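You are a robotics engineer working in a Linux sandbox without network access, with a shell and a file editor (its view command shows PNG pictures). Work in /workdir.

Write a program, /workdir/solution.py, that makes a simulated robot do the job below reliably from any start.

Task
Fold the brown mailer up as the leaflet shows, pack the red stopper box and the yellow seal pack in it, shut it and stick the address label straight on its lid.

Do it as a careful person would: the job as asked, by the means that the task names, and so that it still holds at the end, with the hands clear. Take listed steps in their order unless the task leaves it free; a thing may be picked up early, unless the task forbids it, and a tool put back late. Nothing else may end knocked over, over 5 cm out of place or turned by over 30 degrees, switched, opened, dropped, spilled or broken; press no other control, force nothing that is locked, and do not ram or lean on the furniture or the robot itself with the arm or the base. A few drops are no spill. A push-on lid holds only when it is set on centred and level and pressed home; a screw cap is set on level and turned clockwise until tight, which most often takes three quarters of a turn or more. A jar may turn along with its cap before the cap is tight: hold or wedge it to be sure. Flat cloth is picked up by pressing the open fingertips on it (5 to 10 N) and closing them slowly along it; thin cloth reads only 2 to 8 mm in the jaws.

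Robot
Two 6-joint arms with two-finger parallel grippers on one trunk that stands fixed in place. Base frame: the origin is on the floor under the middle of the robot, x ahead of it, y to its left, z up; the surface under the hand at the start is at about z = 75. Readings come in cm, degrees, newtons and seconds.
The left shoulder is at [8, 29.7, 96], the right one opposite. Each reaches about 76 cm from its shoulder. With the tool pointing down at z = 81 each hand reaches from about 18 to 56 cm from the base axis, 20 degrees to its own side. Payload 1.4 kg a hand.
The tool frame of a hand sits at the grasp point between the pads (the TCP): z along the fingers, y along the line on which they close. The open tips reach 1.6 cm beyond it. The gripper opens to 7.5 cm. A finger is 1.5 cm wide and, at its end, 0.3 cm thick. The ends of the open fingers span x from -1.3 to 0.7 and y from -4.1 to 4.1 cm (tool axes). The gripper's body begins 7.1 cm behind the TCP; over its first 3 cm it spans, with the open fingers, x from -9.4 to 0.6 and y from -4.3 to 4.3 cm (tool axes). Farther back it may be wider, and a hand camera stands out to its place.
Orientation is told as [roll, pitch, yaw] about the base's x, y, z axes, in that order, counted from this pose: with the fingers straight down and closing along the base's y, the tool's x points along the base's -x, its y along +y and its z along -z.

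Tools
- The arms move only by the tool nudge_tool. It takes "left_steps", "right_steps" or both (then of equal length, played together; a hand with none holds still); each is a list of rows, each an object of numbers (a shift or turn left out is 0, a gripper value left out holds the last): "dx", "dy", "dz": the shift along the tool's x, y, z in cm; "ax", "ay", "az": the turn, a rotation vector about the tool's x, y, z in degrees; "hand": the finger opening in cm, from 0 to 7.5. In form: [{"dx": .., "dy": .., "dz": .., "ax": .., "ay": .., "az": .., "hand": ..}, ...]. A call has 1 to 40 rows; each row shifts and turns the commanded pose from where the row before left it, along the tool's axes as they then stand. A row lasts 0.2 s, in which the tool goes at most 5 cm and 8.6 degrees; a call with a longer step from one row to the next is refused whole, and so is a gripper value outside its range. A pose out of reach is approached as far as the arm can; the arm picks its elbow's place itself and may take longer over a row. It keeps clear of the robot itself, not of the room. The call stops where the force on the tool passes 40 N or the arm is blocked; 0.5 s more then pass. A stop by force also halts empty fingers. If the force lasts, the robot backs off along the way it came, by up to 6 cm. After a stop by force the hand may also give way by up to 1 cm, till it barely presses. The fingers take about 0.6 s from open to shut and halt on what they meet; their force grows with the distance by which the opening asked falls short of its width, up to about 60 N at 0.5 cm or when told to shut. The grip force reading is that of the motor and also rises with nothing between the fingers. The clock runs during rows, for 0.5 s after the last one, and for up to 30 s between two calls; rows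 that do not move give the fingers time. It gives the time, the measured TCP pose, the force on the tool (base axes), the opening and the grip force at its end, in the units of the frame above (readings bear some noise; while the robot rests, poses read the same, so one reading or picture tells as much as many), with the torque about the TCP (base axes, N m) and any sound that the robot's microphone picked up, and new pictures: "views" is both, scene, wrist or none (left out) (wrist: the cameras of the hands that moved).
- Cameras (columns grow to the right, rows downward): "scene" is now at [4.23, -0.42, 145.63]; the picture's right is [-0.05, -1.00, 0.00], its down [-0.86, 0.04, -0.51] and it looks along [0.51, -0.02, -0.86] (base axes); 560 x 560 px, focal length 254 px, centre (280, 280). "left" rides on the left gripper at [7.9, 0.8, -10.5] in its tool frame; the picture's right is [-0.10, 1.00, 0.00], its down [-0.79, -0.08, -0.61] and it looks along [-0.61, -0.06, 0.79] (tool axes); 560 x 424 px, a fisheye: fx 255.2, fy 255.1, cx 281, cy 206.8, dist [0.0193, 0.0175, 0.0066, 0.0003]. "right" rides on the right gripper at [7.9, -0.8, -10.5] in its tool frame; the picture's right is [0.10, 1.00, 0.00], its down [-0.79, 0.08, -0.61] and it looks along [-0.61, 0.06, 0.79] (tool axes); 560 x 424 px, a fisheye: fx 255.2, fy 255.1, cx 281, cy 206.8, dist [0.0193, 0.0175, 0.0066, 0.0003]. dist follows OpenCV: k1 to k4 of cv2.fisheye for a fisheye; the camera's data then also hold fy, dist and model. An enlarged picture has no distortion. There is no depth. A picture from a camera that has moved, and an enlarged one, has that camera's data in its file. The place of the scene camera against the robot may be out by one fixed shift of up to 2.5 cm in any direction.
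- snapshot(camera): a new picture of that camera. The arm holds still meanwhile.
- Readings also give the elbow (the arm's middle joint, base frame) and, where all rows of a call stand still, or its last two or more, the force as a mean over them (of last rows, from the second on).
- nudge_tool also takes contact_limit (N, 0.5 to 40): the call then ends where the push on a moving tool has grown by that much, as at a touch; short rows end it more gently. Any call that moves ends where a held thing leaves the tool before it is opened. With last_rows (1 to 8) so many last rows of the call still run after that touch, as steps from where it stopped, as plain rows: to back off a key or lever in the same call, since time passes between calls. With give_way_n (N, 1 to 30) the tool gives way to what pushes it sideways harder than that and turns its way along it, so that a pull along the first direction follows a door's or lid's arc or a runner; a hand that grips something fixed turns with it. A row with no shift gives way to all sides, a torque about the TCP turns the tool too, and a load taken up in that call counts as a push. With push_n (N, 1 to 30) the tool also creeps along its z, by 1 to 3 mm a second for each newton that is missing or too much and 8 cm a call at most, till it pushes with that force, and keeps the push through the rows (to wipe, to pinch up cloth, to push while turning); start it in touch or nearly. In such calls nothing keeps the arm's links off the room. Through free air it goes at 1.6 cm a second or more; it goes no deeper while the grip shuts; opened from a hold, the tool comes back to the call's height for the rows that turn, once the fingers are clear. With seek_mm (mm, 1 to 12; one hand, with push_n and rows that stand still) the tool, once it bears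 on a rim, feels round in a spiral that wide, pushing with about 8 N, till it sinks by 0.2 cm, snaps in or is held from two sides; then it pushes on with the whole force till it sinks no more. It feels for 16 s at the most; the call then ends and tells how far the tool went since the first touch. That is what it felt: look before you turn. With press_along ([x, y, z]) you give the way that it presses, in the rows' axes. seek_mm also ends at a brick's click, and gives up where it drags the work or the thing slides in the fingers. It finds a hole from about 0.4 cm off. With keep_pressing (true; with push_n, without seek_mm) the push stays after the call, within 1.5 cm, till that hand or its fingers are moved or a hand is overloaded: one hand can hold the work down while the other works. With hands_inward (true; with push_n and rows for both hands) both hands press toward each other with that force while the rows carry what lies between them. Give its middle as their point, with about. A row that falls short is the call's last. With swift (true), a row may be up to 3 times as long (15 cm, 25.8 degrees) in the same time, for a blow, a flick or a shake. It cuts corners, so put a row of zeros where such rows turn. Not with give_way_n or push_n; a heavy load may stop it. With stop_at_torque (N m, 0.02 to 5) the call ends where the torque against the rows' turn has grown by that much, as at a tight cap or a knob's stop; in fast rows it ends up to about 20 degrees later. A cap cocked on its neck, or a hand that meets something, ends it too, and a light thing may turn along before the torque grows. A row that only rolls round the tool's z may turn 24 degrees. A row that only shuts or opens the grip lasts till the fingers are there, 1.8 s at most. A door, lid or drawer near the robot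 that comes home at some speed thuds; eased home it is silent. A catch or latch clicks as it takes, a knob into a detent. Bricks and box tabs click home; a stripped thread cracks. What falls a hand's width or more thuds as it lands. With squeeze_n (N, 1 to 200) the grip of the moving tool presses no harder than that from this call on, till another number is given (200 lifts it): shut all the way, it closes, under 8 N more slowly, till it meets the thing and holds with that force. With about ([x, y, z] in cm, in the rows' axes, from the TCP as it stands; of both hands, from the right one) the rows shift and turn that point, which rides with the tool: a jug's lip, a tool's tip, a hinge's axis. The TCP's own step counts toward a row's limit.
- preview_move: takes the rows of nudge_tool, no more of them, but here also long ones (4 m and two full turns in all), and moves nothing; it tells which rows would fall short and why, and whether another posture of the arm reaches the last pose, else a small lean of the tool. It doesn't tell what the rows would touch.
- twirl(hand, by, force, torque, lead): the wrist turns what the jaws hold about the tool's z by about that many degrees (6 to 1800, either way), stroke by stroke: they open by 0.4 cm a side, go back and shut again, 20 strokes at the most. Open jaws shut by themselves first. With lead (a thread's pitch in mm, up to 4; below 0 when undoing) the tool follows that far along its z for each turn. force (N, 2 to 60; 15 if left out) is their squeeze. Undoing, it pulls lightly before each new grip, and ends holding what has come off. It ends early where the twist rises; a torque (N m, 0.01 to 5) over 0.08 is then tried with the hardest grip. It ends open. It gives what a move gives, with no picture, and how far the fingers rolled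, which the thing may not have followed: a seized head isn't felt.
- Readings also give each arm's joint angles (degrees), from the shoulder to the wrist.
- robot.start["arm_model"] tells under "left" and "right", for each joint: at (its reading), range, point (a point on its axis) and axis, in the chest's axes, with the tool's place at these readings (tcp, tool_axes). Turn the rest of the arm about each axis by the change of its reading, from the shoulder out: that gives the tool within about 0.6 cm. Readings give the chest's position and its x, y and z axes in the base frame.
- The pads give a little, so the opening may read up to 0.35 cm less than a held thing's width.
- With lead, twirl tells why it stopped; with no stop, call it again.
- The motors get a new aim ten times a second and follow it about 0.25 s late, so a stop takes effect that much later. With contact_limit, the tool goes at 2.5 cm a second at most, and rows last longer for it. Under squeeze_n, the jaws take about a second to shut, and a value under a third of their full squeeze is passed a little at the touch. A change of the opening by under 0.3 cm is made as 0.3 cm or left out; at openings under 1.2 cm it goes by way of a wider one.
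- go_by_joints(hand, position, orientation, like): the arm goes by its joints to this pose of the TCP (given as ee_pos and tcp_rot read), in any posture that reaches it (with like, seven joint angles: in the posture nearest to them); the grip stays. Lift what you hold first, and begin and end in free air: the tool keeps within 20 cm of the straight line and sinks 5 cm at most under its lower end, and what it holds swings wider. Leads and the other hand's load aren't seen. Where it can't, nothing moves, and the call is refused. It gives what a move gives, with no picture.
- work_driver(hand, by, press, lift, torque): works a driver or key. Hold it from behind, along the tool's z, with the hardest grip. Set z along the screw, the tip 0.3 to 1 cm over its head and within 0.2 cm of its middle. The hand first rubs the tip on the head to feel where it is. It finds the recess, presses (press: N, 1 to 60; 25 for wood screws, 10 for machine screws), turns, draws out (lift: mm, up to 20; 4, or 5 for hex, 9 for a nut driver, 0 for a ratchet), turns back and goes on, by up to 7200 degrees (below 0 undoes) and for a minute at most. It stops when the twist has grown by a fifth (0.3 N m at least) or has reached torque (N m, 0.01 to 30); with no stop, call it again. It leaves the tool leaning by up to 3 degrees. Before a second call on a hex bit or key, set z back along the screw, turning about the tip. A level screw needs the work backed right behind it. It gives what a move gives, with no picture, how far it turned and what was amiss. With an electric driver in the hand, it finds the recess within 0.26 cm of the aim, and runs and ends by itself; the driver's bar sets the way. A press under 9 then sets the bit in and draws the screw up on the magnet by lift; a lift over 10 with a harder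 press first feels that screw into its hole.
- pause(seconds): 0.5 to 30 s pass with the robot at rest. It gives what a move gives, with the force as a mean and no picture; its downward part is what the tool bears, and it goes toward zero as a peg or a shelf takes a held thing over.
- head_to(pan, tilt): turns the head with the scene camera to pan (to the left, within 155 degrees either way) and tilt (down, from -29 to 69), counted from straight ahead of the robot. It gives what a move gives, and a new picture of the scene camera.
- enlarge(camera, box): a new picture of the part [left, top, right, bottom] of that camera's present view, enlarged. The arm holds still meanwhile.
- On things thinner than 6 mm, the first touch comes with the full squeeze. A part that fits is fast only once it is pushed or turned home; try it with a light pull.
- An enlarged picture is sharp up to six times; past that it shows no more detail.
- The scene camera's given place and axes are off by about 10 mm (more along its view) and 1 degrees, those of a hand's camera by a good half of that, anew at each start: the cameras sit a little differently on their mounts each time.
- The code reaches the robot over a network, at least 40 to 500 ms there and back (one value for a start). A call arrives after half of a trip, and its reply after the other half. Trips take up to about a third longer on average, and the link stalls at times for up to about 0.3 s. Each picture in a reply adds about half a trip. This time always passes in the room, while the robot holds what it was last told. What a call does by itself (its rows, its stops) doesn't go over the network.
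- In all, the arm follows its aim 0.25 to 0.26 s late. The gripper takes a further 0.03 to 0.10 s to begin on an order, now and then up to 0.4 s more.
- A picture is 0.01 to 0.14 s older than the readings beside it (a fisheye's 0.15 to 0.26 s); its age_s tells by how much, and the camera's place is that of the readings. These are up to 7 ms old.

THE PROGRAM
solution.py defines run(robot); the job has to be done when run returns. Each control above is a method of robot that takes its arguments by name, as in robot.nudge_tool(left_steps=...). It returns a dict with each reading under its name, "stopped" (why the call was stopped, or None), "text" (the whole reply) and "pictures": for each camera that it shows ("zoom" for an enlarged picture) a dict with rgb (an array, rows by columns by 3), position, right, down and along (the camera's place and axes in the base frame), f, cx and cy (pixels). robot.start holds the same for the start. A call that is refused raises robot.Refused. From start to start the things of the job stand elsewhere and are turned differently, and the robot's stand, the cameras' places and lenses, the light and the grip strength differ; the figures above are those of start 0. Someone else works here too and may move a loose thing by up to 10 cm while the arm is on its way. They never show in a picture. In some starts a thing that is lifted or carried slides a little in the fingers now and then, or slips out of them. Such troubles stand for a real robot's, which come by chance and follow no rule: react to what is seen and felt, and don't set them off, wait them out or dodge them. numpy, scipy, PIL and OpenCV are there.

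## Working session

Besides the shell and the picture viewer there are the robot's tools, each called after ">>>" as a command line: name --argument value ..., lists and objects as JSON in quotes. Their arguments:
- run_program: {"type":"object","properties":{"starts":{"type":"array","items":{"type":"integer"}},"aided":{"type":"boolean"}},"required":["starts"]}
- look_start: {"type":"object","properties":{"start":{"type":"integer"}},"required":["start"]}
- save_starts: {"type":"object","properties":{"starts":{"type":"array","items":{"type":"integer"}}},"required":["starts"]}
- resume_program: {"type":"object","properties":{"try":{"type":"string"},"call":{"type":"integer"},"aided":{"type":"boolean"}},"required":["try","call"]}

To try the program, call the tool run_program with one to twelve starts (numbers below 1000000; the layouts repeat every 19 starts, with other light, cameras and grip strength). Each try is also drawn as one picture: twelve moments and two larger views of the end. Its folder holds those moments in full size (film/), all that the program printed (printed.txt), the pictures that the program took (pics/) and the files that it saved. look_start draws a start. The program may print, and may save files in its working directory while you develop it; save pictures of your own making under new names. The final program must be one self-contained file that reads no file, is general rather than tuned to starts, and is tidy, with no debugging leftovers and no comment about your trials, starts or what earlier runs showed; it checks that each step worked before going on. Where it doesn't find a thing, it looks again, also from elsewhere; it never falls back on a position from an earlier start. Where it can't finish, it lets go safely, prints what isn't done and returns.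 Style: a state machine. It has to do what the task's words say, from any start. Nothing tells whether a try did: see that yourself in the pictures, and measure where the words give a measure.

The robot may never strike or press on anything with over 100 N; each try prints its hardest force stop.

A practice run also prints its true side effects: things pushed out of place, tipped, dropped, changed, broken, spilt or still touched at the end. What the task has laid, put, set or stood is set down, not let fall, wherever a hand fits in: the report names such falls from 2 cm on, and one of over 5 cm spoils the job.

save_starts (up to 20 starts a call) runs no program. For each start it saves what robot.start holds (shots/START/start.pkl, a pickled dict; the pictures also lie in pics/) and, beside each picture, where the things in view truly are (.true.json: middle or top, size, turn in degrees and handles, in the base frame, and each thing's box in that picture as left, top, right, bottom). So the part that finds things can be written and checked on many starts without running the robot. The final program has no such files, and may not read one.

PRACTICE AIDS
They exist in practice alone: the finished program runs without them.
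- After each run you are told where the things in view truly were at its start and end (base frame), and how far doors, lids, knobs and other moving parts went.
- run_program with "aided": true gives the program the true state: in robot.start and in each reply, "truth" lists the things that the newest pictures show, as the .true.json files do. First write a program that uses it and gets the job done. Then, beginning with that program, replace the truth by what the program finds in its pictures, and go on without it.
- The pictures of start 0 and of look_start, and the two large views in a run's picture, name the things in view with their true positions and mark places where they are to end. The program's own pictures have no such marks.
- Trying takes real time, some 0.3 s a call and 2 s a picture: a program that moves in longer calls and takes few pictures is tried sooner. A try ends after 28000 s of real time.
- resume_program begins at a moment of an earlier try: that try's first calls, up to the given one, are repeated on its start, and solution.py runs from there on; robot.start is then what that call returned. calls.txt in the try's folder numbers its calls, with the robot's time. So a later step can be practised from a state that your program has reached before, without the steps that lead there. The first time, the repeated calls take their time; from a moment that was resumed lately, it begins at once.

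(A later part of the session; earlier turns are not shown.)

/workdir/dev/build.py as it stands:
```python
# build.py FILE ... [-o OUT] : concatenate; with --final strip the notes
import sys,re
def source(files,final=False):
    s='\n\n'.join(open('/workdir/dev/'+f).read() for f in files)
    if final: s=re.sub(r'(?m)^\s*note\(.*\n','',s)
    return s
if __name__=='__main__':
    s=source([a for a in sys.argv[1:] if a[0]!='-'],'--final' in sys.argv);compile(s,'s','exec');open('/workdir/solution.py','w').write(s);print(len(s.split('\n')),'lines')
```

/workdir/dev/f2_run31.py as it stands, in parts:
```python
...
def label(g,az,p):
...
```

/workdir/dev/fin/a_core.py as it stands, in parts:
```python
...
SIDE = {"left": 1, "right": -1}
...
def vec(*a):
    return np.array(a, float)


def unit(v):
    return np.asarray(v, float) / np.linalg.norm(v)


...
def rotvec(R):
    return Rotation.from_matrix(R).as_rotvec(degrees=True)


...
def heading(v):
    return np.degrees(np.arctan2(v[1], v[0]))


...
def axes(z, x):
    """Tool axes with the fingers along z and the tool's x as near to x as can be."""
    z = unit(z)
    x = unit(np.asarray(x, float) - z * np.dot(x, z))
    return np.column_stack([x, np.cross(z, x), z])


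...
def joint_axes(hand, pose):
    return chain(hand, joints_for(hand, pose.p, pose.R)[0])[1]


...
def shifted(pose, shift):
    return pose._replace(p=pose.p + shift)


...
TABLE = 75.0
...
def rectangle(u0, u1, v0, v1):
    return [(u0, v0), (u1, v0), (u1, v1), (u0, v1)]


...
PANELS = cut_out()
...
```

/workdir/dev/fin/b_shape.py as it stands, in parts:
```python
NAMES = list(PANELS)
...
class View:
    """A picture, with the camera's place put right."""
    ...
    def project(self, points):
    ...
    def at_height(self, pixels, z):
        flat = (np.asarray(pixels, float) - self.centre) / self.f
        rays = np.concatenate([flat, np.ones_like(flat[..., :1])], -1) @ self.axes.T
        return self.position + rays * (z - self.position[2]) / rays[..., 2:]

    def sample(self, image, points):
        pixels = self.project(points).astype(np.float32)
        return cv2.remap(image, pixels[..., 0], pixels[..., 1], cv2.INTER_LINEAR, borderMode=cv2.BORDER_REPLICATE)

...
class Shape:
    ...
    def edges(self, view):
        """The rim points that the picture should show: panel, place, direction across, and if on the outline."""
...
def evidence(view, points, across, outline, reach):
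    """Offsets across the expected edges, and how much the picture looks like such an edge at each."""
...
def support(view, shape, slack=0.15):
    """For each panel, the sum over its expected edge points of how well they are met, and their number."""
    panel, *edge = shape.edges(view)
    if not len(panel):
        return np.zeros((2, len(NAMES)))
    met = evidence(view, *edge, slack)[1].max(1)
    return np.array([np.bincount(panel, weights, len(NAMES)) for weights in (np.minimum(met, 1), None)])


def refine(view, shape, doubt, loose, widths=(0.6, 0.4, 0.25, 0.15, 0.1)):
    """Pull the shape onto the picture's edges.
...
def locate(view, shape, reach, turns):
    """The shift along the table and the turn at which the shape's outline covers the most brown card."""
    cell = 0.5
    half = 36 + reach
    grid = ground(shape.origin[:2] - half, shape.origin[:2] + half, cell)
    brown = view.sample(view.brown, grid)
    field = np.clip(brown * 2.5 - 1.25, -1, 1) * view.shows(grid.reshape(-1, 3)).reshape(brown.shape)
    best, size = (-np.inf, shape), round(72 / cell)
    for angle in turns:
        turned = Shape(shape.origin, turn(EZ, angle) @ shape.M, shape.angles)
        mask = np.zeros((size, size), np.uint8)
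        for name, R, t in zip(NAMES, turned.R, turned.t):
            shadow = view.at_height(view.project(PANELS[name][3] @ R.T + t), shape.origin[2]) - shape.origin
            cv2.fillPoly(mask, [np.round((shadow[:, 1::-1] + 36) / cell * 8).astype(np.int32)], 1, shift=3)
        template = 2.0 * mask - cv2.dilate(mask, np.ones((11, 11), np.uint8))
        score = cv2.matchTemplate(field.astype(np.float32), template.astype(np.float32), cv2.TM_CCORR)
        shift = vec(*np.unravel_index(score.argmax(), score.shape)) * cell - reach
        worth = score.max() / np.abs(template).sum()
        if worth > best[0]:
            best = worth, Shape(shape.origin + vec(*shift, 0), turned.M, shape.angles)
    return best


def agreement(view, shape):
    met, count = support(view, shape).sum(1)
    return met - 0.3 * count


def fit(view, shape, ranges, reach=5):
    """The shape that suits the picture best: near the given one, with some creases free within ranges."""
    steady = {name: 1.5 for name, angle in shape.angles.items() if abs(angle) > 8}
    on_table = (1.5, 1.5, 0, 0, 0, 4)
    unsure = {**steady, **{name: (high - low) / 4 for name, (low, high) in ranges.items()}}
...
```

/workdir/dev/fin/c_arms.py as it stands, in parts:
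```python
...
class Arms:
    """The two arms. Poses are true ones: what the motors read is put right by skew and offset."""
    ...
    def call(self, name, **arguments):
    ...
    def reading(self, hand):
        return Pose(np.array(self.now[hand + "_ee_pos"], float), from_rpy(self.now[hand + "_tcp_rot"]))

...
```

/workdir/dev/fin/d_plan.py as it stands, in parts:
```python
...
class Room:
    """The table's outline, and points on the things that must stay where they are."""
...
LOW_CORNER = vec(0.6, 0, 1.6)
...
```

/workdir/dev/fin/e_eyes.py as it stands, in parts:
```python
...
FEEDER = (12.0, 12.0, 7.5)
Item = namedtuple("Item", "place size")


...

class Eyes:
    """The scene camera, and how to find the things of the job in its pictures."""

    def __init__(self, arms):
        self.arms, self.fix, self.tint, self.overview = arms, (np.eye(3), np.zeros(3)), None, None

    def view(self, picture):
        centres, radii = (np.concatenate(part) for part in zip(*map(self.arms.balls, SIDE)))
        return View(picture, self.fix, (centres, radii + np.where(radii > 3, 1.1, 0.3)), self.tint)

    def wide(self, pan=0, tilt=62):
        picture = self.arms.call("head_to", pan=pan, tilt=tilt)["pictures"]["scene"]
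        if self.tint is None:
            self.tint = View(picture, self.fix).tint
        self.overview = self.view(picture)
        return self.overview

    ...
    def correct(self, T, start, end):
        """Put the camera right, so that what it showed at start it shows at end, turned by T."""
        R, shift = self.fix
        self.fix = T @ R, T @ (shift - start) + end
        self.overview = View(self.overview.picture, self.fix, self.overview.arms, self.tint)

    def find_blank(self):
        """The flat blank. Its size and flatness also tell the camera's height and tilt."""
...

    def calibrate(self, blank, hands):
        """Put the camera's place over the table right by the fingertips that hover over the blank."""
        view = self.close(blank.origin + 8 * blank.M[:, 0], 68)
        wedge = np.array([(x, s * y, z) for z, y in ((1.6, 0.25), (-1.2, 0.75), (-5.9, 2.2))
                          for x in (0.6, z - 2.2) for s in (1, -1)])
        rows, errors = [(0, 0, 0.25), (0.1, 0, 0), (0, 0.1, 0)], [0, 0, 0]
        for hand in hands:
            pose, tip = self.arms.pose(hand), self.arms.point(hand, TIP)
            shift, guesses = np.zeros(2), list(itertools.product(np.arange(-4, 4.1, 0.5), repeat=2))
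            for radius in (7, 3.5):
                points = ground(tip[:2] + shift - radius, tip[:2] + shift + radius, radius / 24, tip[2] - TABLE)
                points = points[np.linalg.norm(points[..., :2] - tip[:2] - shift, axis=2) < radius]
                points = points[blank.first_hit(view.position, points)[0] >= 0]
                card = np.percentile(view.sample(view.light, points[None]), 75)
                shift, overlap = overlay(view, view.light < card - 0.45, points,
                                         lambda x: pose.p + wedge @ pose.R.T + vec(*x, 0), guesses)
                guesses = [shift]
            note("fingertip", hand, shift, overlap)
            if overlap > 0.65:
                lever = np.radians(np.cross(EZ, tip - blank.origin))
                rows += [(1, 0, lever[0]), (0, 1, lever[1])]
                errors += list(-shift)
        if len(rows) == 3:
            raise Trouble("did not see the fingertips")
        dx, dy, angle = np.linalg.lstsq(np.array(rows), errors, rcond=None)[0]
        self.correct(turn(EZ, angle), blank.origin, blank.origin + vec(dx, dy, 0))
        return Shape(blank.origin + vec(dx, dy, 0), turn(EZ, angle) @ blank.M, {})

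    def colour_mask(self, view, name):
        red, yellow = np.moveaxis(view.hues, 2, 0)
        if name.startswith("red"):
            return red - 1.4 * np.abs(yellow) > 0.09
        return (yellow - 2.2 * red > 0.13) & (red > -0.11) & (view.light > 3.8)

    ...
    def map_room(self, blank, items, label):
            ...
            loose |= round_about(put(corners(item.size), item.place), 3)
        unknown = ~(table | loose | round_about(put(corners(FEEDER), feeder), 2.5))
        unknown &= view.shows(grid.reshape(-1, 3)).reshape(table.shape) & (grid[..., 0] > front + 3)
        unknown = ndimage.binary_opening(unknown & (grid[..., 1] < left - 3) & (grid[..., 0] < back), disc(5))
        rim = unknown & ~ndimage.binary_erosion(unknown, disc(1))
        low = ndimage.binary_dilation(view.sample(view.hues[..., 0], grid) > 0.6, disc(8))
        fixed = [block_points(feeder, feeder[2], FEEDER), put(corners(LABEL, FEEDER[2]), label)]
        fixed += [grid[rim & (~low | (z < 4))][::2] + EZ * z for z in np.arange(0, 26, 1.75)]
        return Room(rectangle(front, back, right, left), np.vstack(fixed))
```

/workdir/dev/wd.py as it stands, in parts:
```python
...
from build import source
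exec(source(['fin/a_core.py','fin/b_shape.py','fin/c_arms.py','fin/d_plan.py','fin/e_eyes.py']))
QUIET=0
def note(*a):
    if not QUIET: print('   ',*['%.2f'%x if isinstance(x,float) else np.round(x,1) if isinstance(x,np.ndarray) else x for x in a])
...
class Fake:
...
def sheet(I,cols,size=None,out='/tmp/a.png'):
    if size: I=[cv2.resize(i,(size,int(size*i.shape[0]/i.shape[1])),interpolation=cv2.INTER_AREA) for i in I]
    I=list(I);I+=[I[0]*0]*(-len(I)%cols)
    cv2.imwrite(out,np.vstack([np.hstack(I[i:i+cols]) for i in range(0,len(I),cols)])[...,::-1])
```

```bash
cd /workdir/dev
python - <<'E'
import re
def sub(f,a,b,n=1):
    s=open(f).read();assert a in s,(f,a);open(f,'w').write(s.replace(a,b,n))
sub('fin/b_shape.py','''            shadow = view.at_height(view.project(PANELS[name][3] @ R.T + t), shape.origin[2]) - shape.origin
''','''            rays = PANELS[name][3] @ R.T + t - view.position
            shadow = view.position + rays * (TABLE - view.position[2]) / rays[:, 2:] - shape.origin
''')
s=open('fin/b_shape.py').read()
s=re.sub(r'    def at_height.*?\n\n','',s,flags=re.S,count=1)
s=s.replace('''def agreement(view, shape):
    met, count = support(view, shape).sum(1)
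    return met - 0.3 * count
''','''def agreement(view, shape):
    met, count = support(view, shape)
    return met - 0.3 * count


def share_met(view, shape):
    met, count = support(view, shape)
    return met / max(count, 30)
''')
s=s.replace('''    """For each panel, the sum over its expected edge points of how well they are met, and their number."""
    panel, *edge = shape.edges(view)
    if not len(panel):
        return np.zeros((2, len(NAMES)))
    met = evidence(view, *edge, slack)[1].max(1)
    return np.array([np.bincount(panel, weights, len(NAMES)) for weights in (np.minimum(met, 1), None)])
''','''    """The sum over the expected edge points of how well the picture meets them, and their number."""
    panel, *edge = shape.edges(view)
    if not len(panel):
        return 0, 0
    return np.minimum(evidence(view, *edge, slack)[1].max(1), 1).sum(), len(panel)
''')
open('fin/b_shape.py','w').write(s)

s=open('fin/e_eyes.py').read()
a=s.index('    def calibrate(');b=s.index('    def colour_mask(')
s=s[:a]+'''    def sight(self, hand, blank):
        """What a hand's camera tells over the flat blank: how the hand is truly turned and shifted."""
        pose = self.arms.reading(hand)
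        view = self.view(self.arms.call("snapshot", camera=hand)["pictures"][hand], UNFIXED)
        shape = locate(view, blank, 6, range(-9, 10, 3))[1]
        shape = refine(view, shape, (2, 2, 1, 4, 4, 4), {}, (1.5, 1.2, 1, 0.8, 0.6, 0.4, 0.25))[0]
        shape = refine(view, shape, (2, 2, 2, 4, 4, 4), {}, (0.25, 0.15, 0.1, 0.1))[0]
        T = blank.M @ shape.M.T
        tcp = T @ (pose.p + fingertip_error(view, pose) - shape.origin) + blank.origin
        note("sight", hand, share_met(view, shape), rotvec(T), tcp - pose.p, fingertip_error(view, pose))
        if share_met(view, shape) < 0.35 or np.linalg.norm(rotvec(T)) > 12:
            return None
        return Sighting(joint_axes(hand, pose), rotvec(T), tcp - pose.p)

    def calibrate(self, sightings):
        """Put the hands' readings and the scene camera right, so that they agree. Gives the shift of the scene."""
        shifts = {hand: np.median([one.shift for one in seen], 0) for hand, seen in sightings.items()}
        common = np.mean(list(shifts.values()), 0) * vec(1, 1, 0)
        for hand, seen in sightings.items():
            rows = np.vstack([one.axes.T for one in seen] + [np.eye(6) / 6])
            turns = np.concatenate([one.turn for one in seen] + [np.zeros(6)])
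            self.arms.skew[hand] = np.linalg.lstsq(rows, turns, rcond=None)[0]
            self.arms.offset[hand] = shifts[hand] - common
            note("calibrated", hand, self.arms.skew[hand], self.arms.offset[hand], common, rows @ self.arms.skew[hand] - turns)
        self.correct(np.eye(3), common, np.zeros(3))
        return -common

'''+s[b:]
s=s.replace('''Item = namedtuple("Item", "place size")
''','''UNFIXED = (np.eye(3), np.zeros(3))
Item = namedtuple("Item", "place size")
Sighting = namedtuple("Sighting", "axes turn shift")
''')
s=s.replace('''class Eyes:
    """The scene camera, and how to find the things of the job in its pictures."""
''','''def fingertip_error(view, pose):
    """How far from its expected place a hand's camera shows the tip of the shut fingers."""
    corner, across = pose.p + pose.R @ LOW_CORNER, pose.R[:, 1]
    out = unit(np.cross(across, corner - view.position))
    out *= np.sign(out @ pose.R[:, 2])
    a, b = np.meshgrid(np.arange(-2.5, 1.5, 0.04), np.arange(-1.6, 1.61, 0.04), indexing="ij")
    shifts = a[..., None] * out + b[..., None] * across
    light = view.sample(view.light, corner + shifts)
    parts, _ = ndimage.label(light < np.percentile(light, (8, 70)).mean())
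    finger = parts == np.bincount(parts[0][parts[0] > 0], minlength=1).argmax()
    top = np.flatnonzero(finger.any(1))[-4:]
    error = shifts[top][finger[top]].mean(0) + 0.06 * out
    return error if np.linalg.norm(error) < 1.3 else np.zeros(3)


class Eyes:
    """The cameras, and how to find the things of the job in their pictures."""
''')
s=s.replace('arms, (np.eye(3), np.zeros(3)), None, None','arms, UNFIXED, None, None')
s=s.replace('''    def view(self, picture):''','''    def view(self, picture, fix=None):''').replace('return View(picture, self.fix, (centres','return View(picture, fix or self.fix, (centres')
s=s.replace('''        met, count = support(view, shape).sum(1)
        note("blank", worth, met / count, shape.origin, rotvec(shape.M))
        if met < 0.3 * count:''','''        note("blank", worth, share_met(view, shape), shape.origin, rotvec(shape.M))
        if share_met(view, shape) < 0.3:''')
s=s.replace('return Room(rectangle(front','return Room(self.arms, rectangle(front')
open('fin/e_eyes.py','w').write(s)
E
cat > /tmp/w4.py <<'E'
exec(open('/workdir/dev/wd.py').read());np.set_printoptions(suppress=True,linewidth=200)
for d in sorted(glob.glob('/workdir/runs/03[45]*')):
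    L=pickle.load(open(d+'/log.pkl','rb'));r3=L[2][2];m=[t for t in r3['truth'] if t['name']=='brown mailer'][0]
    F=Fake(r3,r3['pictures']['scene']);A=Arms(F);E=Eyes(A);E.wide();F.queue=[L[3][2]];B=E.find_blank();S={h:[] for h in SIDE};j=0
    for i,(n,k,r) in enumerate(L):
        if n!='snapshot': continue
        h=k['camera'];j+=1
        if (j-1)%9 not in (1,4,6): continue
        A.now.update(r);F.snapshot=lambda camera:r;t=time.time();S[h].append(E.sight(h,B))
    print(d,time.time()-t,B.origin+E.calibrate(S),m['centre'],heading(B.M[:,0]),m['yaw']+90)
E
python /tmp/w4.py
```

```text
    blank 0.87 0.7239521 [42.  -2.8 74.3] [  -0.     0.2 -128.5]
    sight left 0.5905416 [0.8 3.7 2.5] [-1.6  1.8 -0.6] [-0.2 -0.7  0.1]
    sight left 0.6701462 [1.3 1.9 2.9] [-1.7  2.4 -0.9] [ 0.2 -0.6 -0.3]
    sight left 0.6233933 [1.2 2.8 2.6] [-2.2  2.1 -0.4] [-0.1 -0.7 -0.3]
    sight right 0.6940598 [ 0.5 -2.6 -0.5] [-1.9  2.   0.4] [ 0.4 -0.7  0. ]
    sight right 0.56649685 [ 0.8 -2.6 -0.6] [-1.5  1.9  0.2] [-0.4 -0.6  0.2]
    sight right 0.71533614 [ 1.9 -2.9 -0.2] [-2.3  2.4  0.8] [ 0.2 -0.7  0.4]
    calibrated left [-1.5  1.   1.   1.   0.2  1.3] [ 0.1  0.1 -0.6] [-1.8  2.  -0. ] [-0.  -0.3  0.1  0.2  0.7 -0.1 -0.2 -0.4 -0.  -0.2  0.2  0.2  0.2  0.   0.2]
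    calibrated right [ 0.4 -1.  -1.  -1.   0.4  0.8] [-0.1 -0.1  0.4] [-1.8  2.  -0. ] [ 0.2  0.1  0.1  0.  -0.3  0.2 -0.2  0.2 -0.3  0.1 -0.2 -0.2 -0.2  0.1  0.1]
/workdir/runs/034_start202 0.21455907821655273 [43.87307911 -4.93806407 75.        ] [43.9, -4.7, 75.1] -128.49419553099577 231.0
    blank 0.78 0.61193645 [36.1 -0.7 73.2] [-0.5  1.3  6.1]
    sight left 0.68510866 [ 2.  -1.7 -4. ] [ 1.4  0.4 -0.2] [0.3 0.3 0.2]
    sight left 0.5290745 [ 0.2  0.6 -4.7] [ 1.4  0.4 -0.2] [0.2 0.3 0.2]
    sight left 0.23134254 [-1.8 -1.2  2.8] [-4.9  5.5 -1. ] [0.1 0.1 0.3]
    sight right 0.68099105 [ 0.1 -2.1  0.8] [1.6 0.3 0.3] [0.  0.2 0.1]
    sight right 0.73626685 [ 0.8 -1.8  1. ] [2.1 0.3 0. ] [ 0.1  0.1 -0. ]
    sight right 0.75398195 [ 0.4 -1.9  1.2] [1.5 0.7 0.3] [-0.   0.2 -0. ]Traceback (most recent call last):
  File "/tmp/w4.py", line 10, in <module>
    print(d,time.time()-t,B.origin+E.calibrate(S),m['centre'],heading(B.M[:,0]),m['yaw']+90)
                                   ~~~~~~~~~~~^^^
  File "<string>", line 944, in calibrate
AttributeError: 'NoneType' object has no attribute 'shift'
```

```bash
cd /workdir/dev; cat > /tmp/w5.py <<'E'
exec(open('/workdir/dev/wd.py').read());np.set_printoptions(suppress=True,linewidth=200);QUIET=1
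I=[];res=[]
for d in sorted(glob.glob('/workdir/runs/03[45]*')):
    L=pickle.load(open(d+'/log.pkl','rb'));r3=L[2][2];m=[t for t in r3['truth'] if t['name']=='brown mailer'][0]
    F=Fake(r3,r3['pictures']['scene']);A=Arms(F);E=Eyes(A);E.wide();F.queue=[L[3][2]];B=E.find_blank();j=0;row=[]
    for i,(n,k,r) in enumerate(L):
        if n!='snapshot': continue
        h=k['camera'];j+=1;A.now.update(r);V=E.view(r['pictures'][h],UNFIXED);V2=View(r['pictures'][h],UNFIXED,V.arms)
        def ref(V,s):
            s=refine(V,s,(2,2,1,4,4,4),{},(1.5,1.2,1,.8,.6,.4,.25))[0];return share_met(V,refine(V,s,(2,2,2,4,4,4),{},(.25,.15,.1,.1))[0])
        o=[ref(V,B),ref(V,locate(V,B,6,range(-9,10,3))[1]),ref(V2,locate(V2,B,6,range(-9,10,3))[1])];row.append(o)
        if o[1]<.35 and len(I)<6: I.append(np.hstack([V.picture['rgb'],cv2.cvtColor(np.uint8(np.clip(V.brown,0,1)*255),cv2.COLOR_GRAY2RGB)]));print(V.tint,V2.tint)
    print(d[-8:]);print(np.round(np.array(row).T*100).astype(int))
sheet(I,2,700)
E
rm -f /tmp/a.png; python /tmp/w5.py
```

```text
start202
[[62 59 56 56 67 58 63 53 61 69 69 63 62 57 71 72 63 78]
 [62 59 56 56 67 58 62 53 61 69 69 63 62 57 71 72 64 78]
 [64 59 57 59 74 64 61 62 65 71 69 64 63 63 72 72 65 80]]
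(array([0.05371677, 0.05123391], dtype=float32), np.float32(0.50989294)) (array([0.02308892, 0.0333513 ], dtype=float32), np.float32(0.50727))
_start28
[[44 69 45 63 53 54 61 68 63 56 68 67 63 74 56 75 53 63]
 [44 69 45 63 53 54 23 67 63 56 68 67 63 74 56 75 53 63]
 [46 70 50 64 55 73 24 68 68 54 67 66 62 69 58 73 51 62]]
5_start9
[[60 66 63 58 62 46 70 62 67 61 69 65 63 61 51 72 60 70]
 [60 66 63 58 63 46 70 62 67 61 69 65 63 61 51 72 60 70]
 [70 75 71 65 75 63 28 71 77 66 72 69 66 68 58 76 65 75]]
```

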